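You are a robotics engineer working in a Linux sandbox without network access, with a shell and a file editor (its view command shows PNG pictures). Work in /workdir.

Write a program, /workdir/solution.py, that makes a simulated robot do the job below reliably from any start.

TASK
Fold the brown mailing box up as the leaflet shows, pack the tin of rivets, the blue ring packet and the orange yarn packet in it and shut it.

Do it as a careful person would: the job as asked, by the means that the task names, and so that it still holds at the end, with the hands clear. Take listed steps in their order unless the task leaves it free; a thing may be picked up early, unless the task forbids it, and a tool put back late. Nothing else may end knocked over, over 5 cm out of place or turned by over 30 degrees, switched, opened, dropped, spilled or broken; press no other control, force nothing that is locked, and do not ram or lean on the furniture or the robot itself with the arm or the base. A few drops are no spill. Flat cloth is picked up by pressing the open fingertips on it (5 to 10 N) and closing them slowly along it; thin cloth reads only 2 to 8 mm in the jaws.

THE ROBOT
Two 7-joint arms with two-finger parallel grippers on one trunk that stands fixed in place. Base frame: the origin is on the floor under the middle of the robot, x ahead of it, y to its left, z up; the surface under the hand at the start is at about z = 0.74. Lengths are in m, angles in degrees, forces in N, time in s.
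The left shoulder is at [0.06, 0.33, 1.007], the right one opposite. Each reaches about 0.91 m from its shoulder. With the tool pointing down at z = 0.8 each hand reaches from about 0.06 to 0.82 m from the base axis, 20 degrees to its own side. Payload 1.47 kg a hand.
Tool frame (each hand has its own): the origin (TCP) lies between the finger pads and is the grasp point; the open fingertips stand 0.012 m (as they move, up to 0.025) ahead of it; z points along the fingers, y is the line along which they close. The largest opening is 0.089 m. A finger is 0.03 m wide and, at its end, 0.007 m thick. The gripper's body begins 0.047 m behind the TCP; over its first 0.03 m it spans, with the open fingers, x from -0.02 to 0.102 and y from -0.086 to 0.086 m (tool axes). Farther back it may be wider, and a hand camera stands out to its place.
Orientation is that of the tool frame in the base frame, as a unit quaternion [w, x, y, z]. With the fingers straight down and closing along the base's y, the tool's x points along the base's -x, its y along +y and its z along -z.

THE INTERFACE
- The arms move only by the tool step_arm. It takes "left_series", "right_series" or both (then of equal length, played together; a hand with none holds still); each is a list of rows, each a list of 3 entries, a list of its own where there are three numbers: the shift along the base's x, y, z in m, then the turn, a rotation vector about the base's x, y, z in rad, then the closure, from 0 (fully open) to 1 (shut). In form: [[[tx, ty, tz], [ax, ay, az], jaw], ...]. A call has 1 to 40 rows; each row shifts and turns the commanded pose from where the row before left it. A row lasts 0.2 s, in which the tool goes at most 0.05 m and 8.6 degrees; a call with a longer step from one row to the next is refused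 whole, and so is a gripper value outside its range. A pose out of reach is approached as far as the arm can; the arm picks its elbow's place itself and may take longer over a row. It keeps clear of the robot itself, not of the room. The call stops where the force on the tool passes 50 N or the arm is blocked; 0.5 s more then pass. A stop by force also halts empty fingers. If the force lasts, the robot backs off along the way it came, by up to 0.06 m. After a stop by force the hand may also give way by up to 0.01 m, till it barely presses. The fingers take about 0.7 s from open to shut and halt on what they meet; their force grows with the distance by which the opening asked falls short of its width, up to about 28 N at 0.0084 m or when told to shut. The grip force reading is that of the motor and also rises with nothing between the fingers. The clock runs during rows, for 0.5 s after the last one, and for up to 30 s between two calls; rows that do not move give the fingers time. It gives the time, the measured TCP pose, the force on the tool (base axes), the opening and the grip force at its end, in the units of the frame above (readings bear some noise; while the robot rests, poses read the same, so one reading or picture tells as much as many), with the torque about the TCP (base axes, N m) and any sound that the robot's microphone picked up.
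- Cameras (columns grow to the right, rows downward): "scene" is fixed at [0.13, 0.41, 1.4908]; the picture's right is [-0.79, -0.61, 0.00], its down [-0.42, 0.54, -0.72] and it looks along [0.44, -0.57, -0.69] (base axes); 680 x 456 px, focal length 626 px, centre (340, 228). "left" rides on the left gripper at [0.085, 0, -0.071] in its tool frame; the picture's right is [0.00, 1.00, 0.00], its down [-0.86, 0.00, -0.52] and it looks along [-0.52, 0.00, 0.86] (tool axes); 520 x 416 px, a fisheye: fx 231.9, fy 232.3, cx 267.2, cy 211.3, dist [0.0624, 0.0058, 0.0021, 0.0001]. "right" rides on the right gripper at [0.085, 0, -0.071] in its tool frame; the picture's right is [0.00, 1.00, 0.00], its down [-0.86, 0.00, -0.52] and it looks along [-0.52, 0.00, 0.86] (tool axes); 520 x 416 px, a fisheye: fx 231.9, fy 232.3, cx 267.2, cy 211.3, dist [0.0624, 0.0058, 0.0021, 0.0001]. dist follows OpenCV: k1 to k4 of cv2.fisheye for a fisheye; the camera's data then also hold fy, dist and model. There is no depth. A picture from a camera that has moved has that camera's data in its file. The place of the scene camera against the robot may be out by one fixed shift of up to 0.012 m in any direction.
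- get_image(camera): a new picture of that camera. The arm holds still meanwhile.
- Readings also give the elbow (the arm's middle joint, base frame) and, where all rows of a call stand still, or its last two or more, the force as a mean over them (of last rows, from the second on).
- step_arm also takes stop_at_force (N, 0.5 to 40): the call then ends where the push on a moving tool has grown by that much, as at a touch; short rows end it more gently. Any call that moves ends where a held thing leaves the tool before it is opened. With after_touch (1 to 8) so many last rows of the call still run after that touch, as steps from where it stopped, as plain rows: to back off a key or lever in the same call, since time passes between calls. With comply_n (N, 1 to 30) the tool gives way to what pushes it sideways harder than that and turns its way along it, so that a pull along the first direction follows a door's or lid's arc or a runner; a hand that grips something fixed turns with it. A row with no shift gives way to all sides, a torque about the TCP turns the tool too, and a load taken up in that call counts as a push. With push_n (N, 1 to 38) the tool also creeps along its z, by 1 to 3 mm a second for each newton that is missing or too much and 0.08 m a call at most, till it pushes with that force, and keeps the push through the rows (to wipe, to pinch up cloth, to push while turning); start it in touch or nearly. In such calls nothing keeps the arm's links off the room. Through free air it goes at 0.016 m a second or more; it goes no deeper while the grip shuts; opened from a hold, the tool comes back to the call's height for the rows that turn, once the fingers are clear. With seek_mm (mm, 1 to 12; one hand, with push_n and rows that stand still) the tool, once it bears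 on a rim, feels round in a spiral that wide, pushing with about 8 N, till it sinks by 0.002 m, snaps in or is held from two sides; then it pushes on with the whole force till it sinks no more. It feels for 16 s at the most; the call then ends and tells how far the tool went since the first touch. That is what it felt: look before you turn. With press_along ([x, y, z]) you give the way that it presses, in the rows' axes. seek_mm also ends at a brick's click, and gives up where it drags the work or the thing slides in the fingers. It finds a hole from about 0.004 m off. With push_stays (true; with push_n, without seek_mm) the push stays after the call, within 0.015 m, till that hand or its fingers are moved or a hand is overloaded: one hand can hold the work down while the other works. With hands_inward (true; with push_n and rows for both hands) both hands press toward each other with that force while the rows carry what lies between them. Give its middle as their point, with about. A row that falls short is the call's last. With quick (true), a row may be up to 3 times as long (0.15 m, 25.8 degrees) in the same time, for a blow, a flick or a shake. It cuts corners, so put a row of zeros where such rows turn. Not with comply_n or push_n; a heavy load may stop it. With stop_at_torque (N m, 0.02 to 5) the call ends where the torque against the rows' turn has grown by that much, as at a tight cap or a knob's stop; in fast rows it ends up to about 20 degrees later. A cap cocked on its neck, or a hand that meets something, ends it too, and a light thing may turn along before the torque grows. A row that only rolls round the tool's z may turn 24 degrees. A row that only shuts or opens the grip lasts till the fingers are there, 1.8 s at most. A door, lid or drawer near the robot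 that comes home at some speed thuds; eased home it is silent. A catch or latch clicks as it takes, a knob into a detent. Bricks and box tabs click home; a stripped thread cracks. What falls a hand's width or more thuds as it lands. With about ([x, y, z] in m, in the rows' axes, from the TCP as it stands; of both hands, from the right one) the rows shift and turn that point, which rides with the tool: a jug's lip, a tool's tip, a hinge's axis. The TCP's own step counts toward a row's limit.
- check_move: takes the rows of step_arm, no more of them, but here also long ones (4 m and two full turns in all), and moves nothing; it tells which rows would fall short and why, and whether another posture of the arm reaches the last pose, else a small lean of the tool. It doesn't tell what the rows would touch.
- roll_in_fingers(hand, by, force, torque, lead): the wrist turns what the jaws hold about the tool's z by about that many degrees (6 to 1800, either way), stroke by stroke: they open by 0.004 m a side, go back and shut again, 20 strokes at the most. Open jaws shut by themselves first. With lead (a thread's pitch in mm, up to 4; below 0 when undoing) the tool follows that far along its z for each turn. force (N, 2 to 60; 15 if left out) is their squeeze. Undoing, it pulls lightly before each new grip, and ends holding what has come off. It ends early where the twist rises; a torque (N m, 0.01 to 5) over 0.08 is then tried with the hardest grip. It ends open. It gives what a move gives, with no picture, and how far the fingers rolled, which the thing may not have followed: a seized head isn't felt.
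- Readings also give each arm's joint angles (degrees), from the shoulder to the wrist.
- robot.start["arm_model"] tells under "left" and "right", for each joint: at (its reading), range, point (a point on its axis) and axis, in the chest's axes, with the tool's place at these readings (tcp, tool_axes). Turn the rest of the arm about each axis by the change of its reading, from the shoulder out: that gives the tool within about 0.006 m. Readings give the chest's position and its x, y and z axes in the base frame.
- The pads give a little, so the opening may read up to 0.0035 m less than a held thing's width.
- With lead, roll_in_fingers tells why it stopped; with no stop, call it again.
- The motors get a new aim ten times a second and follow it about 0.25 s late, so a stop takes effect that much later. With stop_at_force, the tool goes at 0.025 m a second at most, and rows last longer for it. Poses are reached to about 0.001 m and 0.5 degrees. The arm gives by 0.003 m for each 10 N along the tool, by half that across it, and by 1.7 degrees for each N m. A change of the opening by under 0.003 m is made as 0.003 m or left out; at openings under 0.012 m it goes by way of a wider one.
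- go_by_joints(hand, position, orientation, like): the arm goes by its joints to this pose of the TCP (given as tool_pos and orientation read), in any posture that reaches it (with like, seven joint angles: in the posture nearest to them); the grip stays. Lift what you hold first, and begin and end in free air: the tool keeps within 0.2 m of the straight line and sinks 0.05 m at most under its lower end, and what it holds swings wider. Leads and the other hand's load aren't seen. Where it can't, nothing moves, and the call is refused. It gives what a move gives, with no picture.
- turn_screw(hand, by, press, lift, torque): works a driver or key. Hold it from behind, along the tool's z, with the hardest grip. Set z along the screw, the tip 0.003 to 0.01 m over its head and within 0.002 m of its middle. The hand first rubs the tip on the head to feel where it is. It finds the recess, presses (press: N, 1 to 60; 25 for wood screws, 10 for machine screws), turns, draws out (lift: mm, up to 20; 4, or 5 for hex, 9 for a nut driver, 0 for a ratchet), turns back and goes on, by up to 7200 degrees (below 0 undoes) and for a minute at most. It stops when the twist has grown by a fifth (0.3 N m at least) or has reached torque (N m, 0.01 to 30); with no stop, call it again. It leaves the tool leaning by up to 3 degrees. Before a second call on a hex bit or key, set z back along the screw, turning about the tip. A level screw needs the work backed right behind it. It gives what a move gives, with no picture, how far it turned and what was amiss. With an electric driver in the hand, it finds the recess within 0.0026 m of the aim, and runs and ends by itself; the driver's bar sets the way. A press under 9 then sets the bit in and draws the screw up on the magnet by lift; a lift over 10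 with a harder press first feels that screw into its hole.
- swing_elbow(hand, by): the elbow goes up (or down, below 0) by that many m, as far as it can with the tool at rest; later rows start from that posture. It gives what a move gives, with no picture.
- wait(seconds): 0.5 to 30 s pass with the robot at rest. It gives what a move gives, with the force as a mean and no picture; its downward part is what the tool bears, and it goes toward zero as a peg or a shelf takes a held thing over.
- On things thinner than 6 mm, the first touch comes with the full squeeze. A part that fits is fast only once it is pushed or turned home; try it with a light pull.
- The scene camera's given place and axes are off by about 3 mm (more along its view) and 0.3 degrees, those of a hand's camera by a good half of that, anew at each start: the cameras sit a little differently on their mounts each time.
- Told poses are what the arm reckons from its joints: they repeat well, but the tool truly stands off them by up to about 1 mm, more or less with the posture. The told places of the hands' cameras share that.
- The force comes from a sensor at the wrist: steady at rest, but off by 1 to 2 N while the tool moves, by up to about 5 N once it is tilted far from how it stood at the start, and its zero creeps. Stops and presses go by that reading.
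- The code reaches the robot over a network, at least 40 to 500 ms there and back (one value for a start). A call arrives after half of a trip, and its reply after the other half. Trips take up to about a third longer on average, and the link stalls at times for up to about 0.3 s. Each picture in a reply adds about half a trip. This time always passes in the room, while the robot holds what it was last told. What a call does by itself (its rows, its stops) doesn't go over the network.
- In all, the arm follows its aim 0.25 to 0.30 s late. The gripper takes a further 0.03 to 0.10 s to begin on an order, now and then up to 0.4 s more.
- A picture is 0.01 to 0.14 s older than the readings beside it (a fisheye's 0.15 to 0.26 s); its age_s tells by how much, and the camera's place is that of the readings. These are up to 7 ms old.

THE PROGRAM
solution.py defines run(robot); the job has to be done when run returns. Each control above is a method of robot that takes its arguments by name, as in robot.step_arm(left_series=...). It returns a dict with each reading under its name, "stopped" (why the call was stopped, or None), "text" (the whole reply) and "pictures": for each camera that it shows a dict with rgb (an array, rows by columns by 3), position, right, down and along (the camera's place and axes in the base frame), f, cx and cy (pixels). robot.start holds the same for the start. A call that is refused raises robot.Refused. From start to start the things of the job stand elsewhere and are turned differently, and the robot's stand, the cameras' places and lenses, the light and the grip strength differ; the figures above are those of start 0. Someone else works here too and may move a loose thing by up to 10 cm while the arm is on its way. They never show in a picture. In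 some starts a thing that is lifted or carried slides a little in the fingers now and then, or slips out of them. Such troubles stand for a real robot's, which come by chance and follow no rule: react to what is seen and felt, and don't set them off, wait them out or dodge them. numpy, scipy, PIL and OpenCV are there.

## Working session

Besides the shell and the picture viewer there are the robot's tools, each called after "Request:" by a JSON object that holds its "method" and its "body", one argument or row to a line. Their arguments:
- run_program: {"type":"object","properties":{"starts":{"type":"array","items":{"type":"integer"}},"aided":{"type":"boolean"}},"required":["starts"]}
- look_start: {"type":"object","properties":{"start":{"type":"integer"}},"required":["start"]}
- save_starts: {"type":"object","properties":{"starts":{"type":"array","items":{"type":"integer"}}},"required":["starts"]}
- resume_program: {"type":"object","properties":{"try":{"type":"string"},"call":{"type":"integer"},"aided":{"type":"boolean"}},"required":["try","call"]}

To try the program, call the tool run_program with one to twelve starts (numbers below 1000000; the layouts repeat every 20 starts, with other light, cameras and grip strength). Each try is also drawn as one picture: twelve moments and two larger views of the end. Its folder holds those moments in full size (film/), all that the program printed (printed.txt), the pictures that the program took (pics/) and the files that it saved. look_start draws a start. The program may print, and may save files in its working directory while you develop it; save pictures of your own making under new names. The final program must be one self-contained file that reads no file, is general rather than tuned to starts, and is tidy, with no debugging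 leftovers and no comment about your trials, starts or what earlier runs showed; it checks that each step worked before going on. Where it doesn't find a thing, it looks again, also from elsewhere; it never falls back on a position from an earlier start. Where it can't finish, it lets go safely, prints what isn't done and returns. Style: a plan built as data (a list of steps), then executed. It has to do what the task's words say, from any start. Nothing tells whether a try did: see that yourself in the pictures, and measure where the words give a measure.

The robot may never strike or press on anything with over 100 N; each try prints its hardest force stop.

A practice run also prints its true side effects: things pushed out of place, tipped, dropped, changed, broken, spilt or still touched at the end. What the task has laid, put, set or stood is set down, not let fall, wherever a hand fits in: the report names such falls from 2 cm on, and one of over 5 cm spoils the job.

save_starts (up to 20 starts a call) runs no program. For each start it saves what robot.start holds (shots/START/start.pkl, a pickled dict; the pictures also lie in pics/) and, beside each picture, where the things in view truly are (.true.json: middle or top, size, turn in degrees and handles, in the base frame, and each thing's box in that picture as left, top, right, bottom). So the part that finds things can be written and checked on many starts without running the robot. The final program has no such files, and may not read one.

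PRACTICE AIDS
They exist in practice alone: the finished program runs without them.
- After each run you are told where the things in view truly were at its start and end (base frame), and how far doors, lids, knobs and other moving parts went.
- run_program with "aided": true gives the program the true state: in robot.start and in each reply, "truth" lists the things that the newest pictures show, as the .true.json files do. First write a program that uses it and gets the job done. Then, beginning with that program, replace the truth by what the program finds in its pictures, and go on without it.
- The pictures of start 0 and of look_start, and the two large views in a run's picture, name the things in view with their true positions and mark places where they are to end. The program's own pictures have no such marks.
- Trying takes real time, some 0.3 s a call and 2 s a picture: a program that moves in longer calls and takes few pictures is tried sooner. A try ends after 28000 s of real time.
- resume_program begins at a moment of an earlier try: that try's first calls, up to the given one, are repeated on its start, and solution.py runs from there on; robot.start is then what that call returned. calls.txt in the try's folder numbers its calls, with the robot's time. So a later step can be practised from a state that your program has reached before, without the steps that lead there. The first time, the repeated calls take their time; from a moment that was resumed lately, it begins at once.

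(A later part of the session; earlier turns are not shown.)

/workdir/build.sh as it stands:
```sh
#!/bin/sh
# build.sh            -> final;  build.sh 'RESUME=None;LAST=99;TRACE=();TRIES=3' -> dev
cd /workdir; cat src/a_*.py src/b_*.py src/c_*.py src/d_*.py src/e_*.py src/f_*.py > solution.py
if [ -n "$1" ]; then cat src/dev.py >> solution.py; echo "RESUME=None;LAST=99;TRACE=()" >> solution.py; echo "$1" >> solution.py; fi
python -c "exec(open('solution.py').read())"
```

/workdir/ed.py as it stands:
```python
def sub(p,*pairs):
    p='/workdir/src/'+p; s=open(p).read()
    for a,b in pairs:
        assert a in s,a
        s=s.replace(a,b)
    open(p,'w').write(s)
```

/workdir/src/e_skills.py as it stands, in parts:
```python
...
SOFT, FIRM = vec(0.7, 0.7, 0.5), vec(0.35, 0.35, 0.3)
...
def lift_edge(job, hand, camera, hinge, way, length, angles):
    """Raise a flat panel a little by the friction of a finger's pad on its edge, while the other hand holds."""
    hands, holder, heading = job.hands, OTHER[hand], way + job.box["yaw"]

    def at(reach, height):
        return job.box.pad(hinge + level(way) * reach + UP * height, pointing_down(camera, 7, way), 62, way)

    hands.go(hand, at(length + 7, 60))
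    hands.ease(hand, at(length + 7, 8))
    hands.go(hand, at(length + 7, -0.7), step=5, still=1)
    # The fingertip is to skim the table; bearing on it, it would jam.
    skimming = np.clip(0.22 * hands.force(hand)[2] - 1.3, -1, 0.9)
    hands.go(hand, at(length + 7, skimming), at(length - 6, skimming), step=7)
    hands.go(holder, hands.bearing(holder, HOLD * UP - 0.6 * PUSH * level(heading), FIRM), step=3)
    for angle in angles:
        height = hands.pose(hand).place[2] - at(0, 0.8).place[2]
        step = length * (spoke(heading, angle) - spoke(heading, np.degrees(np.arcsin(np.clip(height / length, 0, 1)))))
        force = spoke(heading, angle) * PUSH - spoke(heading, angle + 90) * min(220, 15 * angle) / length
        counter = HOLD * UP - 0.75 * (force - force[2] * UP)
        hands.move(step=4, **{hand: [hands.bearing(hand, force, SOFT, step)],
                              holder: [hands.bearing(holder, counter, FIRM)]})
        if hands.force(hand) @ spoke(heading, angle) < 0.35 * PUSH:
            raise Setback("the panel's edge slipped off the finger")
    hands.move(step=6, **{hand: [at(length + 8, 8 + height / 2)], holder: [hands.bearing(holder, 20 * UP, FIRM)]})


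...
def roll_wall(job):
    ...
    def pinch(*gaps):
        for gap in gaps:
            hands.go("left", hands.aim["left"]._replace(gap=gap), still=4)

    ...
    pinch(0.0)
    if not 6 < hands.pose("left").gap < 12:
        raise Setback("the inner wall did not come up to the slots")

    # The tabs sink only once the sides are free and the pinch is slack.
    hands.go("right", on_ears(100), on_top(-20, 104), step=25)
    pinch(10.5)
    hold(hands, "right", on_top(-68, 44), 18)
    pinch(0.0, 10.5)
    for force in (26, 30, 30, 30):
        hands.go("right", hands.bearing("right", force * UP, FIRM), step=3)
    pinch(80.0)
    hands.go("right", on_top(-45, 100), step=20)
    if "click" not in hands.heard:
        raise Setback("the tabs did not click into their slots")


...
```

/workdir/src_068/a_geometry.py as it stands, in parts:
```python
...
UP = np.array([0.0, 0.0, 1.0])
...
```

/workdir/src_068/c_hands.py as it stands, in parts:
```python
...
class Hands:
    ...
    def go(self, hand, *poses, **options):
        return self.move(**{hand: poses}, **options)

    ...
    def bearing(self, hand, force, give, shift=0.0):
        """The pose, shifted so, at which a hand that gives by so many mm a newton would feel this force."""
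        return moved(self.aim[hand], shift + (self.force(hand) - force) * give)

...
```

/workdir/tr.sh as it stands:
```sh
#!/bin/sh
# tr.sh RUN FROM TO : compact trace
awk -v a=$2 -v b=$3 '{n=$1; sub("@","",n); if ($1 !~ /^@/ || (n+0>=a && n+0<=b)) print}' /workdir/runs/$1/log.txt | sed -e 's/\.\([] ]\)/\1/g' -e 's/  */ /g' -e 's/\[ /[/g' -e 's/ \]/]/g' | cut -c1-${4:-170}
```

```bash
cd /workdir; ls runs | tail -12; ./tr.sh 072_start420 0 999 | awk '/^8 /{f=1} f' | head -90
```

```text
071_start114
071_start118
071_start204
071_start49
072_start100
072_start117
072_start204
072_start420
072_start424
072_start437
072_start440
072_start457
8 ont within reach @193 t398 [549 -127 179] ag[] cl999 F0/0 j4 999/999 j5 0/0 j6 999/999 j7 0/0 | err[-0 0.4] -0.1 ns=70 fs=70 nfe=78 ffe=77 nbe=90 fbe=89 fw=48 wt=1/21 i
 @194 err[-0 0.4] -0.1 fw=47.5 wt=1.4 iw=24.6 ns=69.9 fs=69.8 nfe=78.5 ffe=77.3
 @195 err[-0 0.4] -0.1 fw=47.5 wt=1.4 iw=24.6 ns=69.9 fs=69.8 nfe=78.5 ffe=77.3
 @196 l[-0.9 -164.1 108.8] g0 F[0.1 -0.2 0.3] r[0.4 74.2 69.6] g89 F[0.4 -0.1 -0.5] err[-0 0.4] -0.1 fw=47.5 wt=1.4 iw=24.6 ns=69.9 fs=69.8 nfe=78.5 ffe=77.3
 @197 l[-1 -164 108.8] g0 F[0.1 0.2 0.2] r[1.2 73.7 57.1] g89 F[0.1 -0.3 -0.7] err[-0 0.4] -0.1 fw=47.5 wt=1.4 iw=24.6 ns=69.9 fs=69.8 nfe=78.5 ffe=77.3
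 @198 l[-0.7 -164.1 109] g0 F[0.1 0.2 0.2] r[-0.3 72.8 32.6] g92 F[5.3 1.6 14.5] err[-1 0.4] -0.1 fw=45.2 wt=1.4 iw=24.6 ns=92.1 fs=92.0 nfe=88.4 ffe=88.4
 @199 l[-0.7 -164.1 109] g0 F[0.3 0.1 0.2] r[-0.5 72.6 32.6] g92 F[5.3 2.1 15.6] err[-1 0.4] -0.1 fw=45.2 wt=1.4 iw=24.6 ns=92.1 fs=92.0 nfe=88.4 ffe=88.4
 @200 l[-0.6 -164.1 109.1] g0 F[0.1 -0.2 0.3] r[-0.7 72.5 32.6] g92 F[6.3 2.2 17.3] err[-1 0.4] -0.1 fw=45.2 wt=1.4 iw=24.6 ns=92.1 fs=92.0 nfe=88.4 ffe=88.4
 @201 l[-0.6 -164.1 109.1] g0 F[0 -0.1 0.2] r[-1.1 72.6 32.5] g92 F[7.2 2.5 19.2] err[-1 0.4] -0.1 fw=45.2 wt=1.4 iw=24.6 ns=92.1 fs=92.0 nfe=88.4 ffe=88.4
 @202 l[-0.6 -164.3 48.9] g0 F[0.7 -0.1 0.2] r[-1.3 72.4 32.5] g92 F[6.6 1.8 19.2] err[-2 0.4] -0.1 fw=45.2 wt=1.3 iw=24.6 ns=92.1 fs=92.0 nfe=88.5 ffe=88.4
 @203 l[0.7 -35.3 16] g0 F[-0.1 1.9 2.3] r[-1.9 71.9 32.5] g92 F[4.1 1 17.8] err[-2 0.4] -0.1 fw=90.5 wt=66.2 iw=85.9 ns=92.0 fs=91.9 nfe=90.0 ffe=89.9
 @204 l[0.4 -37.8 15] g0 F[0.5 1.6 0.5] r[-2.1 71.6 32.5] g92 F[3.5 0.8 17.4] err[-3 -0.6] -0.3 fw=90.2 wt=66.1 iw=89.5 ns=92.0 fs=92.0 nfe=90.0 ffe=89.7
 @205 l[0.1 -109.1 109.3] g0 F[0.1 0.3 -0.4] r[-2.3 71.5 32.5] g92 F[3.1 0.4 17.5] err[-3 -0.6] -0.1 fw=51.9 wt=36.6 iw=50.4 ns=92.0 fs=92.0 nfe=90.0 ffe=89.6
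 @206 l[-42.6 -81.7 52.2] g86 F[0.5 0.4 0.6] r[-2.4 71.4 32.5] g92 F[2.7 0.7 16.9] err[-3 -0.6] -0.1 fw=51.9 wt=36.6 iw=50.4 ns=92.0 fs=92.0 nfe=89.9 ffe=89.6
 @207 l[-42.1 -64 53.2] g78 F[0.5 -0.2 0.2] r[-2.4 71.4 32.5] g92 F[2.7 0.6 16.7] err[-3 -0.6] -0.1 fw=60.1 wt=36.6 iw=50.4 ns=92.0 fs=92.0 nfe=89.9 ffe=89.5
 @208 l[-42.8 -52.7 51] g62 F[-0.7 -1.7 -0.4] r[-2.8 71.7 32.6] g92 F[2.8 0.5 16.8] err[-3 -0.6] -0.1 fw=85.6 wt=36.6 iw=50.3 ns=92.0 fs=92.0 nfe=89.9 ffe=89.5
 @209 l[-42.2 -55.9 43] g50 F[-0.2 -1.6 1.7] r[-2.8 71.9 32.6] g92 F[2.9 0.7 16.7] err[-3 0.4] -0.3 fw=86.7 wt=40.3 iw=54.9 ns=92.0 fs=92.0 nfe=89.9 ffe=90.0
 @210 l[-41.9 -57 30] g46 F[1.8 -0.4 0.8] r[-2.8 71.9 32.6] g92 F[2.5 0.6 16.6] err[-3 0.4] -0.3 fw=86.9 wt=48.9 iw=65.9 ns=92.0 fs=92.0 nfe=89.9 ffe=90.0
 @211 l[-43 -61.2 19.5] g36 F[-0.9 -0 2.1] r[-2.9 72 32.6] g92 F[2.5 0.6 16.6] err[-3 0.4] -0.1 fw=86.1 wt=58.4 iw=78.6 ns=92.0 fs=92.0 nfe=89.9 ffe=90.0
 @212 ['stopped in row 4 (left hand): the held thing left the tool; the commanded pose is now the measured one']
 @212 l[-41.8 -65.5 13.3] g27 F[0 -0.1 1.3] r[-3.4 71.7 34.2] g91 F[0.8 0.5 4.3] err[-3 0.4] -0.3 fw=87.0 wt=61.6 iw=91.8 ns=91.3 fs=91.1 nfe=89.5 ffe=89.5
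 @213 l[-42 -65.4 13.3] g27 F[1.9 1 1.3] r[-3.2 71.6 33] g92 F[2.8 -2.1 19.1] err[-3 0.4] -0.3 fw=86.9 wt=61.7 iw=91.6 ns=92.0 fs=92.0 nfe=89.5 ffe=89.5
 @214 l[-43.3 -69.3 10.6] g18 F[-0 1.3 1.8] r[-3.3 71.8 33] g92 F[2.8 -1.7 19.2] err[-3 0.4] -0.1 fw=88.9 wt=60.6 iw=105.8 ns=92.0 fs=92.0 nfe=89.6 ffe=89.6
 @215 l[-42.5 -72.5 9.4] g11 F[-1.6 1.3 -0.1] r[-3.3 71.9 33] g92 F[3 -1.4 19.2] err[-3 0.4] -0.1 fw=90.2 wt=60.9 iw=116.1 ns=92.0 fs=92.0 nfe=89.7 ffe=89.7
 @216 l[-42.5 -73.6 9.4] g9 F[-1.3 1.4 -0.2] r[-3.4 72 33] g92 F[2.9 -1.3 19.5] err[-3 0.4] -0.1 fw=90.5 wt=61.5 iw=118.1 ns=92.0 fs=92.0 nfe=89.9 ffe=89.9
 @217 l[-42.5 -73.5 9.3] g9 F[-0.2 -0.3 -0.3] r[56.7 -19.2 101.9] g0 F[0.3 -0.5 0] err[-3 0.4] -0.3 fw=90.5 wt=61.5 iw=118.0 ns=92.0 fs=92.0 nfe=89.9 ffe=89.9
 @218 l[-42.6 -73.5 9.3] g10 F[0.2 -0.2 -0.5] r[56.8 -19.2 101.9] g0 F[0.4 -0.4 0.2] err[-3 0.4] -0.1 fw=90.6 wt=59.8 iw=119.3 ns=89.7 fs=89.6 nfe=90.0 ffe=90.0
 @219 l[-42.7 -73.6 9.3] g9 F[0 -0.3 -0.9] r[57.4 -68.1 101.7] g0 F[0.5 -0.2 0.1] err[-3 0.4] -0.3 fw=90.6 wt=60.1 iw=119.2 ns=89.7 fs=89.6 nfe=90.0 ffe=90.0
 @220 l[-42.8 -73.6 9.2] g9 F[-0.4 -0.8 -0.7] r[56.9 -67.2 50.1] g0 F[-0.2 0.7 0.8] err[-3 0.4] -0.3 fw=90.5 wt=60.7 iw=118.8 ns=89.7 fs=89.6 nfe=90.0 ffe=90.0
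 @221 l[-42.8 -73.6 9.2] g9 F[-0.4 -0.7 -0.6] r[56.8 -67.4 49.9] g0 F[0.9 0.8 3.2] err[-3 0.4] -0.3 fw=90.5 wt=60.7 iw=118.7 ns=89.7 fs=89.6 nfe=90.0 ffe=90.0
 @222 l[-42.8 -73.7 9.2] g9 F[-1.2 -0.8 -0.9] r[56.7 -68.1 49.4] g0 F[3.5 1.4 8.8] err[-3 0.4] -0.3 fw=90.5 wt=61.6 iw=117.9 ns=89.7 fs=89.6 nfe=89.9 ffe=89.9
 @223 l[-42.9 -73.7 9.2] g9 F[-1.6 -0.9 -0.7] r[56.7 -68 49.1] g0 F[2.6 1.2 12.4] err[-3 0.4] -0.3 fw=90.3 wt=64.5 iw=115.3 ns=89.2 fs=89.1 nfe=89.8 ffe=89.8
 @224 l[-42.9 -73.7 9.2] g10 F[-2 -0.8 -0.6] r[56.7 -67.9 48.5] g0 F[2.5 1.1 13.9] err[-3 0.4] -0.3 fw=90.1 wt=66.9 iw=113.0 ns=88.7 fs=88.1 nfe=89.7 ffe=89.7
 @225 l[-42.9 -73.6 9.2] g10 F[-2 -1 -0.6] r[56.7 -67.7 48.4] g0 F[1.2 0.4 14.5] err[-3 0.4] -0.3 fw=90.1 wt=67.8 iw=112.1 ns=88.2 fs=88.2 nfe=89.7 ffe=89.7
 @226 l[-42.9 -73.6 9.2] g9 F[-1.3 -0.4 -0.5] r[56.7 -67.7 48.4] g0 F[1.1 0.3 14.4] err[-3 0.4] -0.3 fw=90.1 wt=68.2 iw=111.9 ns=88.2 fs=88.2 nfe=89.7 ffe=89.7
 @227 l[-42.5 -73.9 9.2] g12 F[-1.1 -1.2 -0.3] r[56.5 -67.5 48.1] g0 F[0.7 0.4 13.6] err[-4 -0.6] 0.6 fw=89.6 wt=70.8 iw=106.2 ns=88.3 fs=88.3 nfe=89.7 ffe=89.7
 @228 l[-42.4 -73.7 9.2] g12 F[-1.3 -0.5 -0.3] r[56.5 -67.5 48] g0 F[3.6 1.7 20.4] err[-4 -0.6] -0.1 fw=89.6 wt=70.8 iw=106.1 ns=88.3 fs=88.3 nfe=89.7 ffe=89.7
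 @229 l[-42.4 -73.7 9.2] g12 F[-1.3 -0.2 -0.3] r[56.5 -67.6 47.9] g0 F[4.9 3.2 25.2] err[-4 -0.6] -0.1 fw=89.6 wt=70.8 iw=106.1 ns=88.3 fs=88.3 nfe=89.7 ffe=89.7
 @230 l[-42.4 -73.7 9.2] g12 F[-1.1 -0 -0.1] r[56.5 -67.5 48] g0 F[0.9 0.3 24.6] err[-4 -0.6] -0.1 fw=89.6 wt=70.8 iw=106.1 ns=88.3 fs=88.3 nfe=89.7 ffe=89.7
 @231 l[-42.4 -73.7 9.2] g12 F[-1.4 -0.2 -0.3] r[56.5 -67.5 47.9] g0 F[2.4 1.3 28.4] err[-4 -0.6] -0.1 fw=89.6 wt=70.8 iw=106.1 ns=88.3 fs=88.3 nfe=89.7 ffe=89.7
 @232 l[-42.2 -73.1 19.1] g80 F[0 -0.3 -0.5] r[56.5 -67.5 47.9] g0 F[2.5 1.1 28.2] err[-4 -0.6] -0.1 fw=89.6 wt=70.8 iw=106.1 ns=88.3 fs=88.3 nfe=89.7 ffe=89.7
 @233 l[-42.6 -72.8 18.6] g80 F[-0.1 -0 -0.5] r[57.9 -45 99.9] g0 F[-0.3 0.1 -0.1] err[-5 -0.6] -0.3 fw=51.8 wt=38.2 iw=66.7 ns=76.3 fs=76.8 nfe=81.1 ffe=80.3
Could not roll the front over and lock its tabs: the tabs did not click into their slots
 @234 err[-5 -0.6] -0.3 fw=51.8 wt=38.2 iw=66.7 ns=76.3 fs=76.8 nfe=81.1 ffe=80.3
 @235 err[-5 -0.6] -0.3 fw=51.8 wt=38.2 iw=66.7 ns=76.3 fs=76.8 nfe=81.1 ffe=80.3
 @236 err[-5 -0.6] -0.3 fw=51.8 wt=38.2 iw=66.7 ns=76.3 fs=76.8 nfe=81.1 ffe=80.3
 @237 err[-5 -0.6] -0.3 fw=51.8 wt=38.2 iw=66.7 ns=76.3 fs=76.8 nfe=81.1 ffe=80.3
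 @240 err[-0.7 1.3] -0.5 fw=51.8 wt=38.2 iw=66.7 ns=76.3 fs=76.8 nfe=81.1 ffe=80.3
 @241 err[-0.7 1.3] -0.5 fw=51.8 wt=38.2 iw=66.7 ns=76.3 fs=76.8 nfe=81.1 ffe=80.3
 @242 l[-0.5 -164.6 110.6] g0 F[0.3 0 -0.5] r[-0 75 70] g89 F[-0.1 0.5 0.2] err[-0.7 1.3] -0.5 fw=51.8 wt=38.2 iw=66.7 ns=76.3 fs=76.8 nfe=81.1 ffe=80.3
 @243 l[-0.5 -164.6 110.5] g0 F[0.6 0.5 -0.4] r[-0.5 75 57.7] g89 F[-0.1 0.2 0.4] err[-0.7 1.3] -0.5 fw=51.8 wt=38.2 iw=66.7 ns=76.3 fs=76.8 nfe=81.1 ffe=80.3
 @244 l[-0.1 -164.7 110.9] g0 F[0.3 0.1 -0.3] r[-3.8 74.2 34.5] g91 F[1 0.3 12.9] err[-0.7 1.3] -0.5 fw=49.4 wt=38.2 iw=66.7 ns=92.0 fs=92.0 nfe=88.5 ffe=88.5
 @245 l[0.3 -164.6 111.1] g0 F[0.5 0.5 -0.4] r[-3.8 74.2 34.4] g91 F[2.4 1 15.7] err[-0.7 0.3] -0.5 fw=49.4 wt=38.2 iw=66.7 ns=92.0 fs=92.0 nfe=88.5 ffe=88.5
 @246 l[0.4 -164.7 111.2] g0 F[0.6 0.2 -0.4] r[-3.9 74.1 34.3] g91 F[3.4 1.2 17.8] err[-0.7 0.3] -0.5 fw=49.4 wt=38.2 iw=66.7 ns=92.1 fs=92.0 nfe=88.5 ffe=88.5
 @247 l[0.4 -164.7 111.2] g0 F[0.5 0.2 -0.6] r[-3.9 74.1 34.3] g91 F[4 1.4 19.9] err[-1.7 0.2] -0.5 fw=49.4 wt=38.2 iw=66.7 ns=92.1 fs=92.0 nfe=88.5 ffe=88.5
 @248 l[0.8 -164.7 50.4] g0 F[0.4 0.2 -0.3] r[-4 74 34.2] g91 F[4 1.1 19.3] err[-1.7 0.2] -0.5 fw=49.4 wt=38.2 iw=66.7 ns=92.1 fs=92.0 nfe=88.5 ffe=88.5
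 @249 l[0.5 -38.7 16.7] g0 F[0.3 0.2 0] r[-4.2 73.7 34.1] g91 F[3.3 1.1 19.3] err[-1.7 0.2] -0.5 fw=52.3 wt=40.5 iw=70.5 ns=92.1 fs=92.0 nfe=88.6 ffe=88.6
 @250 l[0.5 -38.6 16.7] g0 F[0.4 0.1 -0.4] r[-4.3 73.5 34] g91 F[3.2 0.8 19] err[-1.7 0.2] -0.5 fw=52.3 wt=40.5 iw=70.5 ns=92.1 fs=92.0 nfe=88.6 ffe=88.6
 @251 l[1 -109.9 111.4] g0 F[0.7 0.2 -0.4] r[-4.3 73.5 33.9] g91 F[2.9 0.8 18.5] err[-1.7 0.2] -0.5 fw=52.3 wt=40.5 iw=70.5 ns=92.1 fs=92.0 nfe=88.6 ffe=88.6
 @252 l[-41.9 -82.8 53.9] g86 F[0.7 0 -0.5] r[-4.2 73.4 33.8] g91 F[3.2 0.5 18.2] err[-1.7 0.2] -0.5 fw=52.2 wt=40.5 iw=70.5 ns=92.1 fs=92.0 nfe=88.6 ffe=88.6
 @253 l[-41.8 -65 55.4] g78 F[0.1 -0.9 0] r[-4.2 73.4 33.7] g91 F[3.3 0.6 18.6] err[-1.7 0.2] -0.5 fw=57.7 wt=40.5 iw=70.5 ns=92.1 fs=92.0 nfe=88.7 ffe=88.7
 @254 l[-41.3 -52.8 53.3] g62 F[1.1 -2.1 0.5] r[-4.2 73.4 33.7] g91 F[3.3 0.5 18.1] err[-1.7 0.2] -0.5 fw=83.8 wt=40.5 iw=70.5 ns=92.0 fs=92.0 nfe=89.4 ffe=89.4
 @255 l[-42.1 -56.5 45.3] g51 F[-0.4 -1.4 0.3] r[-4.2 73.4 33.6] g91 F[3.3 0.6 18] err[-1.7 0.2] -0.5 fw=84.6 wt=40.4 iw=70.5 ns=92.0 fs=92.0 nfe=89.6 ffe=89.6
 @256 l[-41.2 -57 31.8] g46 F[1.5 -0.7 0.5] r[-4.1 73.4 33.5] g91 F[3.2 0.7 17.9] err[-1.7 0.2] -0.5 fw=85.7 wt=43.2 iw=71.1 ns=92.0 fs=92.0 nfe=89.6 ffe=89.6
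 @257 l[-42.2 -61.4 22.3] g37 F[-0.5 -0.4 1.7] r[-3.8 73.4 33.5] g92 F[3.1 0.6 17.8] err[-2.7 1.2] -0.5 fw=82.5 wt=49.9 iw=85.9 ns=92.0 fs=92.0 nfe=89.6 ffe=89.6
 @258 ['stopped in row 4 (left hand): the held thing left the tool; the commanded pose is now the measured one']
 @258 l[-40.8 -66.1 15.1] g25 F[-0.4 0.7 0.2] r[-4.2 73.4 34.9] g91 F[0.4 0.9 2.7] err[-2.7 0.2] -0.3 fw=87.3 wt=53.6 iw=100.9 ns=91.8 fs=91.3 nfe=89.5 ffe=89.5
 @259 l[-42.2 -66.2 12.9] g25 F[0.8 1.2 1] r[-3.3 73.2 33.7] g92 F[3.1 0.3 19.2] err[-2.7 0.2] -0.3 fw=87.6 wt=54.7 iw=101.4 ns=92.0 fs=92.0 nfe=89.5 ffe=89.6
 @260 l[-42.4 -69.9 9.3] g18 F[-0 1.3 0.4] r[-3.2 73.3 33.5] g92 F[3.2 0.2 19.3] err[-2.7 0.2] -0.3 fw=89.2 wt=58.3 iw=109.4 ns=92.0 fs=92.0 nfe=89.6 ffe=89.6
 @261 l[-42.3 -72.8 8.8] g10 F[-0.4 2.5 -0.3] r[-3.2 73.2 33.5] g92 F[3.2 0.4 19.2] err[-2.7 0.2] -0.3 fw=90.4 wt=59.1 iw=118.3 ns=92.0 fs=92.0 nfe=89.8 ffe=89.8
 @262 l[-41.8 -73.5 8.4] g9 F[-0.5 2.5 -0.6] r[-3.2 73.2 33.4] g92 F[3.3 0.4 19.8] err[-2.7 0.2] -0.3 fw=90.5 wt=60.0 iw=119.4 ns=92.0 fs=92.0 nfe=89.9 ffe=89.9
 @263 l[-42 -73.7 8.4] g9 F[0.1 -0.4 0.2] r[57.1 -19.5 102.2] g0 F[0 -0.1 -0.2] err[-2.7 0.2] -0.3 fw=90.5 wt=60.4 iw=119.1 ns=92.0 fs=92.0 nfe=90.0 ffe=90.0
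 @264 l[-42 -73.4 8.7] g12 F[-0.3 -0.4 -0.8] r[57 -19.6 101.9] g0 F[-0.2 0.6 -0.3] err[-2.6 -0.8] -0.3 fw=90.2 wt=59.4 iw=116.6 ns=87.8 fs=87.8 nfe=89.8 ffe=89.8
 @265 l[-42 -73.4 8.7] g12 F[-0.2 -0.2 -0.6] r[57 -67.4 102] g0 F[-0.3 -0 -0.2] err[-2.6 -0.8] -0.3 fw=90.2 wt=59.5 iw=116.6 ns=87.8 fs=87.8 nfe=89.8 ffe=89.8
 @266 l[-42 -73.4 8.7] g12 F[-0.4 -0.5 -0.7] r[57.5 -67.5 49.7] g0 F[0.2 0.5 -0.1] err[-2.6 -0.8] -0.3 fw=90.1 wt=61.3 iw=114.9 ns=87.9 fs=87.9 nfe=89.7 ffe=89.7
 @267 l[-42 -73.4 8.7] g12 F[-0.5 -0.2 -0.7] r[57.4 -68 49.4] g0 F[1.3 1 2.9] err[-2.6 -0.8] -0.3 fw=90.1 wt=61.3 iw=114.9 ns=87.9 fs=87.9 nfe=89.7 ffe=89.7
 @268 l[-42.2 -73.6 8.7] g12 F[-1.2 -0.4 -0.5] r[57.3 -68.2 49.1] g0 F[3.2 1.1 8.5] err[-2.6 -0.8] -0.3 fw=90.1 wt=62.3 iw=114.2 ns=87.9 fs=87.9 nfe=89.6 ffe=89.6
 @269 l[-42.2 -73.7 8.7] g11 F[-1.7 -0.8 -0.9] r[57.1 -68.3 48.7] g0 F[3.1 1 12.3] err[-2.6 -0.8] -0.3 fw=89.9 wt=68.1 iw=109.0 ns=88.2 fs=88.2 nfe=89.6 ffe=89.6
 @270 l[-42.2 -73.6 8.7] g11 F[-1.8 -1.2 -0.5] r[57.2 -67.8 48.3] g0 F[2.8 1.7 13.9] err[-2.6 -0.8] -0.3 fw=89.9 wt=70.4 iw=106.8 ns=88.3 fs=88.3 nfe=89.6 ffe=89.6
 @271 l[-42.2 -73.6 8.7] g11 F[-1.7 -1.1 -0.7] r[57.1 -67.9 48.3] g0 F[1 -0.3 14.6] err[-2.6 -0.8] -0.3 fw=89.7 wt=70.6 iw=106.6 ns=88.3 fs=88.3 nfe=89.6 ffe=89.6
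 @272 l[-42.2 -73.9 8.7] g10 F[-1.7 -1.8 -0.8] r[57 -67.1 48] g0 F[1.5 0.8 14.6] err[-2.6 -0.8] -0.7 fw=90.2 wt=71.9 iw=108.3 ns=88.4 fs=88.4 nfe=89.7 ffe=89.7
 @273 l[-41.3 -73.2 8.8] g11 F[-0.2 0.3 -1.2] r[57.1 -66.9 47.1] g0 F[0.7 0.7 13] err[-1.6 -0.8] -0.7 fw=90.0 wt=79.2 iw=99.7 ns=88.7 fs=88.7 nfe=89.6 ffe=89.6
 @274 ['heard: click, click']
 @274 l[-41.3 -73.3 8.8] g11 F[-0.4 0.1 -1.5] r[57 -67.1 46.8] g0 F[3.4 1.6 18.9] err[-2.6 -0.8] -0.7 fw=90.0 wt=79.9 iw=99.0 ns=88.8 fs=88.8 nfe=89.6 ffe=89.6
 @275 l[-41.6 -73.3 9.3] g10 F[-0.6 -0.7 -1.3] r[57.1 -67.2 46.7] g0 F[4.5 2.3 25] err[-2.6 -0.8] -0.7 fw=89.9 wt=81.1 iw=98.3 ns=88.8 fs=88.8 nfe=89.6 ffe=89.6
 @276 l[-41.7 -73.2 9.4] g10 F[-0.5 -0.5 -0.9] r[57 -67 46.4] g0 F[1.1 1.6 24.5] err[-2.6 -0.8] -0.7 fw=90.0 wt=83.7 iw=96.8 ns=88.9 fs=88.9 nfe=89.6 ffe=89.6
 @277 l[-41.7 -73.1 9.4] g10 F[-0.7 -0.1 -0.7] r[56.9 -66.5 45.6] g0 F[0.9 0.6 25.9] err[-2.6 -0.8] -0.7 fw=90.3 wt=89.4 iw=91.2 ns=89.2 fs=89.2 nfe=89.8 ffe=89.8
 @278 l[-41.9 -73.6 18.1] g80 F[-0.1 0.1 -0.6] r[56.9 -66.4 45.5] g0 F[0.9 0.7 25.7] err[-2.6 -0.8] -0.7 fw=90.4 wt=90.5 iw=90.1 ns=89.3 fs=89.3 nfe=89.8 ffe=89.8
 @279 l[-42 -74 18.1] g80 F[-0.2 -0.2 -0.5] r[57 -44.9 100.6] g0 F[-0 0.1 0] err[-2.6 -0.8] -0.7 fw=89.3 wt=89.1 iw=90.0 ns=89.3 fs=89.3 nfe=89.6 ffe=89.6
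 @280 err[-2.6 -0.8] -0.7 fw=89.3 wt=89.1 iw=90.0 ns=89.3 fs=89.3 nfe=89.6 ffe=89.6
```

```bash
cd /workdir; python - <<'E'
from ed import sub
sub('e_skills.py',
('''    pinch(0.0, 10.5)
    for force in (26, 30, 30, 30):
        hands.go("right", hands.bearing("right", force * UP, FIRM), step=3)
''','''    for _ in range(4):
        pinch(0.0, 10.5)
        hands.go("right", hands.bearing("right", 26 * UP, FIRM), step=3)
        if "click" in hands.heard:
            break
    for _ in range(3):
        hands.go("right", hands.bearing("right", 30 * UP, FIRM), step=3)
'''),
('np.clip(0.22 * hands.force(hand)[2] - 1.3, -1, 0.9)','np.clip(0.3 * hands.force(hand)[2] - 1.8, -1.8, 0.9)'))
E
./build.sh 'LAST=14;TRACE=(3,4,7,9,12,13,14);SPLIT=False;DIGITS=1'
```

```text
(no output)
```

Request:
{"method": "run_program", "body": {
  "starts": [100,420,117,114,118,109,204,49,44,440],
  "aided": true
}}

```text
start 100: the program ran to its end; ended at 762 s after 390 calls; force stops 0; side effects: none; picture: runs/073_start100/film.png
truly, at the start (base frame, m): brown mailing box middle [0.569, -0.113, 0.741], turned 158.0 degrees; tin of rivets middle [0.588, 0.152, 0.754], turned -38.0 degrees; brown mailing box inside top [0.568, -0.114, 0.743], turned 158.0 degrees; blue ring packet middle [0.638, 0.215, 0.754], turned -38.0 degrees; orange yarn packet middle [0.686, 0.276, 0.754], turned -38.0 degrees; brown mailing box right back ear middle [0.441, -0.167, 0.741], turned to 0.0 degrees (shut 90.0, open 0.0); brown mailing box right side middle [0.477, -0.076, 0.741], turned to 0.0 degrees (shut 90.0, open 0.0); brown mailing box right lid wing middle [0.413, -0.262, 0.741], turned to 0.0 degrees (shut 90.0, open 0.0); brown mailing box back wall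 middle [0.532, -0.205, 0.741], turned to -0.0 degrees (shut 90.0, open 0.0); brown mailing box lid middle [0.497, -0.292, 0.741], turned to 0.0 degrees (shut 90.0, open 0.0); brown mailing box right front ear middle [0.515, 0.019, 0.741], turned to -0.0 degrees (shut 90.0, open 0.0); brown mailing box left back ear middle [0.624, -0.241, 0.741], turned to 0.0 degrees (shut 90.0, open 0.0); brown mailing box lid flap middle [0.464, -0.375, 0.741], turned to 0.0 degrees (shut 90.0, open 0.0); brown mailing box left lid wing middle [0.579, -0.328, 0.741], turned to 0.0 degrees (shut 90.0, open 0.0); brown mailing box front wall middle [0.606, -0.02, 0.741], turned to -0.0 degrees (shut 90.0, open 0.0); brown mailing box left side middle [0.661, -0.149, 0.741], turned to -0.0 degrees (shut 90.0, open 0.0)
truly, at the end (base frame, m): brown mailing box middle [0.487, -0.106, 0.789], turned 180.0 degrees; tin of rivets middle [0.588, 0.152, 0.754], turned -38.0 degrees; brown mailing box inside top [0.487, -0.108, 0.789], turned 180.0 degrees; blue ring packet middle [0.638, 0.215, 0.754], turned -38.0 degrees; orange yarn packet middle [0.686, 0.276, 0.754], turned -38.0 degrees; brown mailing box front wall middle [0.487, -0.06, 0.854], turned to 89.3 degrees (shut 90.0, open 0.0); brown mailing box wall top middle [0.487, -0.076, 0.87], turned to 88.1 degrees (shut 90.0, open 0.0); brown mailing box inner wall middle [0.487, -0.065, 0.85], turned to 91.0 degrees (shut 90.0, open 0.0); brown mailing box right side middle [0.41, -0.12, 0.807], turned to 89.0 degrees (shut 90.0, open 0.0); brown mailing box left side middle [0.563, -0.12, 0.807], turned to 89.0 degrees (shut 90.0, open 0.0); brown mailing box right back ear middle [0.435, -0.178, 0.761], turned to 89.6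 degrees (shut 90.0, open 0.0); brown mailing box left back ear middle [0.538, -0.178, 0.761], turned to 87.7 degrees (shut 90.0, open 0.0); brown mailing box back wall middle [0.487, -0.189, 0.742], turned to 38.4 degrees (shut 90.0, open 0.0); brown mailing box right lid wing middle [0.415, -0.285, 0.759], turned to 91.3 degrees (shut 90.0, open 0.0); brown mailing box left lid wing middle [0.557, -0.286, 0.759], turned to 93.5 degrees (shut 90.0, open 0.0); brown mailing box lid middle [0.486, -0.283, 0.742], turned to -0.1 degrees (shut 90.0, open 0.0)
truly, parts that move: brown mailing box right back ear turns from 90 (shut) to 0 (open) degrees: 0 at the start, 0 to 154.9 on the way, 89.6 at the end; brown mailing box right side turns from 90 (shut) to 0 (open) degrees: 0 at the start, 0 to 123.3 on the way, 89 at the end; brown mailing box right lid wing turns from 90 (shut) to 0 (open) degrees: 0 at the start, -0.2 to 153.9 on the way, 91.3 at the end; brown mailing box back wall turns from 90 (shut) to 0 (open) degrees: -0 at the start, -0.8 to 91.1 on the way, 38.4 at the end; brown mailing box lid turns from 90 (shut) to 0 (open) degrees: 0 at the start, -0.1 to 0.3 on the way, -0.1 at the end; brown mailing box right front ear turns from 90 (shut) to 0 (open) degrees: -0 at the start, -0 to 137.2 on the way, 89.6 at the end; brown mailing box left back ear turns from 90 (shut) to 0 (open) degrees: 0 at the start, 0 to 151.6 on the way, 87.7 at the end; brown mailing box lid flap turns from 90 (shut) to 0 (open) degrees: 0 at the start, 0 to 119.6 on the way, 66.4 at the end

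start 420: the program ran to its end; ended at 750 s after 369 calls; force stops 0; side effects: none; picture: runs/073_start420/film.png
truly, at the start (base frame, m): brown mailing box middle [0.569, -0.113, 0.741], turned 158.0 degrees; tin of rivets middle [0.588, 0.152, 0.754], turned -38.0 degrees; brown mailing box inside top [0.568, -0.114, 0.743], turned 158.0 degrees; blue ring packet middle [0.638, 0.215, 0.754], turned -38.0 degrees; orange yarn packet middle [0.686, 0.276, 0.754], turned -38.0 degrees; brown mailing box right back ear middle [0.441, -0.167, 0.741], turned to 0.0 degrees (shut 90.0, open 0.0); brown mailing box right lid wing middle [0.413, -0.262, 0.741], turned to 0.0 degrees (shut 90.0, open 0.0); brown mailing box back wall middle [0.532, -0.205, 0.741], turned to -0.0 degrees (shut 90.0, open 0.0); brown mailing box right side middle [0.477, -0.076, 0.741], turned to 0.0 degrees (shut 90.0, open 0.0); brown mailing box lid middle [0.497, -0.292, 0.741], turned to 0.0 degrees (shut 90.0, open 0.0); brown mailing box lid flap middle [0.464, -0.375, 0.741], turned to 0.0 degrees (shut 90.0, open 0.0); small picking board middle [0.638, 0.215, 0.743], turned -38.0 degrees; brown mailing box left back ear middle [0.624, -0.241, 0.741], turned to 0.0 degrees (shut 90.0, open 0.0); brown mailing box left lid wing middle [0.579, -0.328, 0.741], turned to 0.0 degrees (shut 90.0, open 0.0); brown mailing box right front ear middle [0.515, 0.019, 0.741], turned to -0.0 degrees (shut 90.0, open 0.0); brown mailing box left side middle [0.661, -0.149, 0.741], turned to -0.0 degrees (shut 90.0, open 0.0)
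truly, at the end (base frame, m): brown mailing box middle [0.485, -0.107, 0.789], turned 180.0 degrees; tin of rivets middle [0.588, 0.152, 0.754], turned -38.0 degrees; brown mailing box inside top [0.485, -0.109, 0.79], turned 180.0 degrees; blue ring packet middle [0.638, 0.215, 0.754], turned -38.0 degrees; orange yarn packet middle [0.686, 0.276, 0.754], turned -38.0 degrees; brown mailing box front wall middle [0.485, -0.061, 0.855], turned to 89.3 degrees (shut 90.0, open 0.0); brown mailing box wall top middle [0.485, -0.078, 0.871], turned to 87.3 degrees (shut 90.0, open 0.0); brown mailing box inner wall middle [0.485, -0.067, 0.851], turned to 91.7 degrees (shut 90.0, open 0.0); brown mailing box right side middle [0.408, -0.121, 0.807], turned to 89.0 degrees (shut 90.0, open 0.0); brown mailing box left side middle [0.562, -0.121, 0.807], turned to 89.0 degrees (shut 90.0, open 0.0); brown mailing box right back ear middle [0.433, -0.178, 0.761], turned to 89.6 degrees (shut 90.0, open 0.0); brown mailing box left back ear middle [0.536, -0.179, 0.761], turned to 87.8 degrees (shut 90.0, open 0.0); brown mailing box back wall middle [0.485, -0.189, 0.742], turned to 38.8 degrees (shut 90.0, open 0.0); brown mailing box right lid wing middle [0.414, -0.286, 0.759], turned to 94.5 degrees (shut 90.0, open 0.0); brown mailing box left lid wing middle [0.555, -0.286, 0.759], turned to 94.8 degrees (shut 90.0, open 0.0); brown mailing box lid middle [0.485, -0.283, 0.742], turned to -0.0 degrees (shut 90.0, open 0.0)
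truly, parts that move: brown mailing box right back ear turns from 90 (shut) to 0 (open) degrees: 0 at the start, 0 to 154.5 on the way, 89.6 at the end; brown mailing box right lid wing turns from 90 (shut) to 0 (open) degrees: 0 at the start, -0.1 to 158.9 on the way, 94.5 at the end; brown mailing box back wall turns from 90 (shut) to 0 (open) degrees: -0 at the start, -0.6 to 91.1 on the way, 38.8 at the end; brown mailing box right side turns from 90 (shut) to 0 (open) degrees: 0 at the start, 0 to 125.1 on the way, 89 at the end; brown mailing box lid turns from 90 (shut) to 0 (open) degrees: 0 at the start, -0.1 to 0.2 on the way, -0 at the end; brown mailing box lid flap turns from 90 (shut) to 0 (open) degrees: 0 at the start, 0 to 119.3 on the way, 66 at the end; brown mailing box left back ear turns from 90 (shut) to 0 (open) degrees: 0 at the start, 0 to 151.2 on the way, 87.8 at the end; brown mailing box left lid wing turns from 90 (shut) to 0 (open) degrees: 0 at the start, 0 to 159.4 on the way, 94.8 at the end

start 117: the program ran to its end; ended at 699 s after 357 calls; force stops 0; side effects: none; picture: runs/073_start117/film.png
truly, at the start (base frame, m): brown mailing box middle [0.561, -0.275, 0.741], turned -159.0 degrees; tin of rivets middle [0.52, 0.025, 0.754], turned -8.0 degrees; brown mailing box inside top [0.561, -0.277, 0.743], turned -159.0 degrees; blue ring packet middle [0.531, 0.104, 0.754], turned -8.0 degrees; orange yarn packet middle [0.541, 0.182, 0.754], turned -8.0 degrees; small picking board middle [0.531, 0.104, 0.743], turned -8.0 degrees; brown mailing box right front ear middle [0.431, -0.216, 0.741], turned to -0.0 degrees (shut 90.0, open 0.0); brown mailing box wall top middle [0.515, -0.159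, 0.741], turned to -0.0 degrees (shut 90.0, open 0.0); brown mailing box inner wall middle [0.506, -0.135, 0.741], turned to 0.0 degrees (shut 90.0, open 0.0); brown mailing box front wall middle [0.525, -0.183, 0.741], turned to -0.0 degrees (shut 90.0, open 0.0); brown mailing box right side middle [0.468, -0.311, 0.741], turned to -0.0 degrees (shut 90.0, open 0.0); brown mailing box left front ear middle [0.616, -0.144, 0.741], turned to -0.0 degrees (shut 90.0, open 0.0); brown mailing box right back ear middle [0.504, -0.403, 0.741], turned to 0.0 degrees (shut 90.0, open 0.0); red club t-shirt middle [0.611, 0.428, 0.77], its own corners (two of the hem, then the upper outer ends) [[0.577, 0.412, 0.747], [0.604, 0.41, 0.741], [0.669, 0.342, 0.741], [0.583, 0.528, 0.741]], the middle of its top edge [0.653, 0.454, 0.741], 21% lying open; brown mailing box left side middle [0.653, -0.239, 0.741], turned to -0.0 degrees (shut 90.0, open 0.0); brown mailing box back wall middle [0.597, -0.368, 0.741], turned to -0.0 degrees (shut 90.0, open 0.0)
truly, at the end (base frame, m): brown mailing box middle [0.44, -0.15, 0.79], turned 180.0 degrees; tin of rivets middle [0.52, 0.025, 0.754], turned -8.0 degrees; brown mailing box inside top [0.44, -0.152, 0.79], turned 180.0 degrees; blue ring packet middle [0.531, 0.104, 0.754], turned -8.0 degrees; orange yarn packet middle [0.541, 0.182, 0.754], turned -8.0 degrees; brown mailing box front wall middle [0.44, -0.104, 0.856], turned to 89.3 degrees (shut 90.0, open 0.0); brown mailing box wall top middle [0.44, -0.121, 0.871], turned to 90.2 degrees (shut 90.0, open 0.0); brown mailing box inner wall middle [0.44, -0.11, 0.851], turned to 88.8 degrees (shut 90.0, open 0.0); brown mailing box right side middle [0.363, -0.164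, 0.807], turned to 89.2 degrees (shut 90.0, open 0.0); brown mailing box left side middle [0.517, -0.164, 0.807], turned to 89.2 degrees (shut 90.0, open 0.0); brown mailing box right back ear middle [0.388, -0.221, 0.761], turned to 89.6 degrees (shut 90.0, open 0.0); brown mailing box left back ear middle [0.491, -0.222, 0.761], turned to 88.0 degrees (shut 90.0, open 0.0); brown mailing box back wall middle [0.44, -0.232, 0.741], turned to 39.0 degrees (shut 90.0, open 0.0); brown mailing box right lid wing middle [0.369, -0.329, 0.759], turned to 95.2 degrees (shut 90.0, open 0.0); brown mailing box left lid wing middle [0.51, -0.329, 0.759], turned to 94.9 degrees (shut 90.0, open 0.0); brown mailing box lid middle [0.44, -0.326, 0.742], turned to -0.0 degrees (shut 90.0, open 0.0)
truly, parts that move: brown mailing box right front ear turns from 90 (shut) to 0 (open) degrees: -0 at the start, -0 to 135.6 on the way, 89.6 at the end; brown mailing box wall top turns from 90 (shut) to 0 (open) degrees: -0 at the start, -0 to 92.5 on the way, 90.2 at the end; brown mailing box inner wall turns from 90 (shut) to 0 (open) degrees: 0 at the start, 0 to 119.3 on the way, 88.8 at the end; brown mailing box front wall turns from 90 (shut) to 0 (open) degrees: -0 at the start, -0.2 to 90.5 on the way, 89.3 at the end; brown mailing box right side turns from 90 (shut) to 0 (open) degrees: -0 at the start, -0 to 126.1 on the way, 89.2 at the end; brown mailing box left front ear turns from 90 (shut) to 0 (open) degrees: -0 at the start, -0 to 134.8 on the way, 89.6 at the end; brown mailing box right back ear turns from 90 (shut) to 0 (open) degrees: 0 at the start, 0 to 154.4 on the way, 89.6 at the end; brown mailing box left side turns from 90 (shut) to 0 (open) degrees: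 -0 at the start, -0 to 126.1 on the way, 89.2 at the end

start 114: the program ran to its end; ended at 642 s after 335 calls; force stops 0; side effects: none; picture: runs/073_start114/film.png
truly, at the start (base frame, m): brown mailing box middle [0.496, -0.154, 0.741], turned -180.0 degrees; tin of rivets middle [0.502, 0.196, 0.754], turned -89.0 degrees; brown mailing box inside top [0.496, -0.156, 0.743], turned -180.0 degrees; blue ring packet middle [0.582, 0.197, 0.754], turned -89.0 degrees; orange yarn packet middle [0.66, 0.198, 0.754], turned -89.0 degrees; brown mailing box right side middle [0.397, -0.155, 0.741], turned to -0.0 degrees (shut 90.0, open 0.0); brown mailing box right back ear middle [0.398, -0.253, 0.741], turned to 0.0 degrees (shut 90.0, open 0.0); brown mailing box back wall middle [0.497, -0.253, 0.741], turned to -0.0 degrees (shut 90.0, open 0.0); brown mailing box right front ear middle [0.396, -0.053, 0.741], turned to -0.0 degrees (shut 90.0, open 0.0); brown mailing box right lid wing middle [0.408, -0.351, 0.741], turned to 0.0 degrees (shut 90.0, open 0.0); brown mailing box front wall middle [0.496, -0.055, 0.741], turned to -0.0 degrees (shut 90.0, open 0.0); brown mailing box lid middle [0.497, -0.347, 0.741], turned to 0.0 degrees (shut 90.0, open 0.0); small picking board middle [0.582, 0.197, 0.743], turned -89.0 degrees; brown mailing box left side middle [0.595, -0.153, 0.741], turned to -0.0 degrees (shut 90.0, open 0.0); brown mailing box wall top middle [0.495, -0.029, 0.741], turned to -0.0 degrees (shut 90.0, open 0.0); brown mailing box left back ear middle [0.596, -0.252, 0.741], turned to 0.0 degrees (shut 90.0, open 0.0)
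truly, at the end (base frame, m): brown mailing box middle [0.417, -0.145, 0.79], turned -178.0 degrees; tin of rivets middle [0.502, 0.196, 0.754], turned -89.0 degrees; brown mailing box inside top [0.417, -0.147, 0.79], turned -178.0 degrees; blue ring packet middle [0.582, 0.197, 0.754], turned -89.0 degrees; orange yarn packet middle [0.66, 0.198, 0.754], turned -89.0 degrees; brown mailing box front wall middle [0.416, -0.1, 0.856], turned to 89.3 degrees (shut 90.0, open 0.0); brown mailing box wall top middle [0.417, -0.116, 0.871], turned to 89.1 degrees (shut 90.0, open 0.0); brown mailing box inner wall middle [0.416, -0.105, 0.852], turned to 90.0 degrees (shut 90.0, open 0.0); brown mailing box right side middle [0.341, -0.161, 0.807], turned to 89.1 degrees (shut 90.0, open 0.0); brown mailing box left side middle [0.495, -0.157, 0.807], turned to 89.1 degrees (shut 90.0, open 0.0); brown mailing box right back ear middle [0.368, -0.218, 0.761], turned to 89.1 degrees (shut 90.0, open 0.0); brown mailing box left back ear middle [0.471, -0.215, 0.761], turned to 88.1 degrees (shut 90.0, open 0.0); brown mailing box back wall middle [0.42, -0.227, 0.742], turned to 39.2 degrees (shut 90.0, open 0.0); brown mailing box right lid wing middle [0.352, -0.326, 0.758], turned to 96.8 degrees (shut 90.0, open 0.0); brown mailing box left lid wing middle [0.493, -0.322, 0.759], turned to 94.1 degrees (shut 90.0, open 0.0); brown mailing box lid middle [0.422, -0.321, 0.742], turned to -0.1 degrees (shut 90.0, open 0.0)
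truly, parts that move: brown mailing box right side turns from 90 (shut) to 0 (open) degrees: -0 at the start, -0 to 126.1 on the way, 89.1 at the end; brown mailing box right back ear turns from 90 (shut) to 0 (open) degrees: 0 at the start, 0 to 153.2 on the way, 89.1 at the end; brown mailing box back wall turns from 90 (shut) to 0 (open) degrees: -0 at the start, -1.1 to 91.4 on the way, 39.2 at the end; brown mailing box right front ear turns from 90 (shut) to 0 (open) degrees: -0 at the start, -0 to 136.2 on the way, 89.6 at the end; brown mailing box right lid wing turns from 90 (shut) to 0 (open) degrees: 0 at the start, 0 to 162.7 on the way, 96.8 at the end; brown mailing box front wall turns from 90 (shut) to 0 (open) degrees: -0 at the start, -0.2 to 90.5 on the way, 89.3 at the end; brown mailing box lid turns from 90 (shut) to 0 (open) degrees: 0 at the start, -0.2 to 0.6 on the way, -0.1 at the end; brown mailing box left side turns from 90 (shut) to 0 (open) degrees: -0 at the start, -0 to 125.6 on the way, 89.1 at the end

start 118: the program ran to its end; ended at 670 s after 347 calls; force stops 0; side effects: none; picture: runs/073_start118/film.png
truly, at the start (base frame, m): brown mailing box middle [0.623, -0.187, 0.741], turned 169.0 degrees; tin of rivets middle [0.613, 0.102, 0.754], turned 77.0 degrees; brown mailing box inside top [0.623, -0.188, 0.743], turned 169.0 degrees; blue ring packet middle [0.535, 0.12, 0.754], turned 77.0 degrees; orange yarn packet middle [0.459, 0.138, 0.754], turned 77.0 degrees; small picking board middle [0.535, 0.12, 0.743], turned 77.0 degrees; brown mailing box right side middle [0.526, -0.167, 0.741], turned to -0.0 degrees (shut 90.0, open 0.0); brown mailing box right back ear middle [0.507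, -0.264, 0.741], turned to 0.0 degrees (shut 90.0, open 0.0); brown mailing box right front ear middle [0.546, -0.068, 0.741], turned to -0.0 degrees (shut 90.0, open 0.0); brown mailing box right lid wing middle [0.498, -0.362, 0.741], turned to 0.0 degrees (shut 90.0, open 0.0); brown mailing box back wall middle [0.604, -0.284, 0.741], turned to -0.0 degrees (shut 90.0, open 0.0); red club t-shirt middle [0.561, 0.378, 0.77], its own corners (two of the hem, then the upper outer ends) [[0.527, 0.362, 0.747], [0.554, 0.36, 0.741], [0.619, 0.292, 0.741], [0.533, 0.478, 0.741]], the middle of its top edge [0.604, 0.404, 0.741], 21% lying open; brown mailing box inner wall middle [0.652, -0.039, 0.741], turned to 0.0 degrees (shut 90.0, open 0.0); brown mailing box front wall middle [0.642, -0.089, 0.741], turned to -0.0 degrees (shut 90.0, open 0.0); brown mailing box wall top middle [0.647, -0.064, 0.741], turned to -0.0 degrees (shut 90.0, open 0.0); brown mailing box lid middle [0.586, -0.376, 0.741], turned to 0.0 degrees (shut 90.0, open 0.0)
truly, at the end (base frame, m): brown mailing box middle [0.451, -0.144, 0.79], turned 179.0 degrees; tin of rivets middle [0.613, 0.102, 0.754], turned 77.0 degrees; brown mailing box inside top [0.451, -0.146, 0.79], turned 179.0 degrees; blue ring packet middle [0.535, 0.12, 0.754], turned 77.0 degrees; orange yarn packet middle [0.459, 0.138, 0.754], turned 77.0 degrees; brown mailing box front wall middle [0.451, -0.098, 0.856], turned to 89.3 degrees (shut 90.0, open 0.0); brown mailing box wall top middle [0.451, -0.115, 0.871], turned to 89.1 degrees (shut 90.0, open 0.0); brown mailing box inner wall middle [0.451, -0.104, 0.851], turned to 90.0 degrees (shut 90.0, open 0.0); brown mailing box right side middle [0.374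, -0.157, 0.807], turned to 89.1 degrees (shut 90.0, open 0.0); brown mailing box left side middle [0.528, -0.159, 0.807], turned to 89.1 degrees (shut 90.0, open 0.0); brown mailing box right back ear middle [0.399, -0.214, 0.761], turned to 89.6 degrees (shut 90.0, open 0.0); brown mailing box left back ear middle [0.502, -0.216, 0.761], turned to 87.8 degrees (shut 90.0, open 0.0); brown mailing box back wall middle [0.45, -0.226, 0.742], turned to 39.0 degrees (shut 90.0, open 0.0); brown mailing box right lid wing middle [0.378, -0.322, 0.759], turned to 94.6 degrees (shut 90.0, open 0.0); brown mailing box left lid wing middle [0.52, -0.323, 0.759], turned to 94.8 degrees (shut 90.0, open 0.0); brown mailing box lid middle [0.449, -0.32, 0.742], turned to -0.1 degrees (shut 90.0, open 0.0)
truly, parts that move: brown mailing box right side turns from 90 (shut) to 0 (open) degrees: -0 at the start, -0 to 125.5 on the way, 89.1 at the end; brown mailing box right back ear turns from 90 (shut) to 0 (open) degrees: 0 at the start, 0 to 153.4 on the way, 89.6 at the end; brown mailing box right front ear turns from 90 (shut) to 0 (open) degrees: -0 at the start, -0 to 137.7 on the way, 89.6 at the end; brown mailing box right lid wing turns from 90 (shut) to 0 (open) degrees: 0 at the start, 0 to 159.2 on the way, 94.6 at the end; brown mailing box back wall turns from 90 (shut) to 0 (open) degrees: -0 at the start, -0.8 to 91.4 on the way, 39 at the end; brown mailing box inner wall turns from 90 (shut) to 0 (open) degrees: 0 at the start, 0 to 118.1 on the way, 90 at the end; brown mailing box front wall turns from 90 (shut) to 0 (open) degrees: -0 at the start, -0.2 to 90.5 on the way, 89.3 at the end; brown mailing box wall top turns from 90 (shut) to 0 (open) degrees: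 -0 at the start, -0 to 91.2 on the way, 89.1 at the end

start 109: the program ran to its end; ended at 645 s after 323 calls; force stops 0; side effects: none; picture: runs/073_start109/film.png
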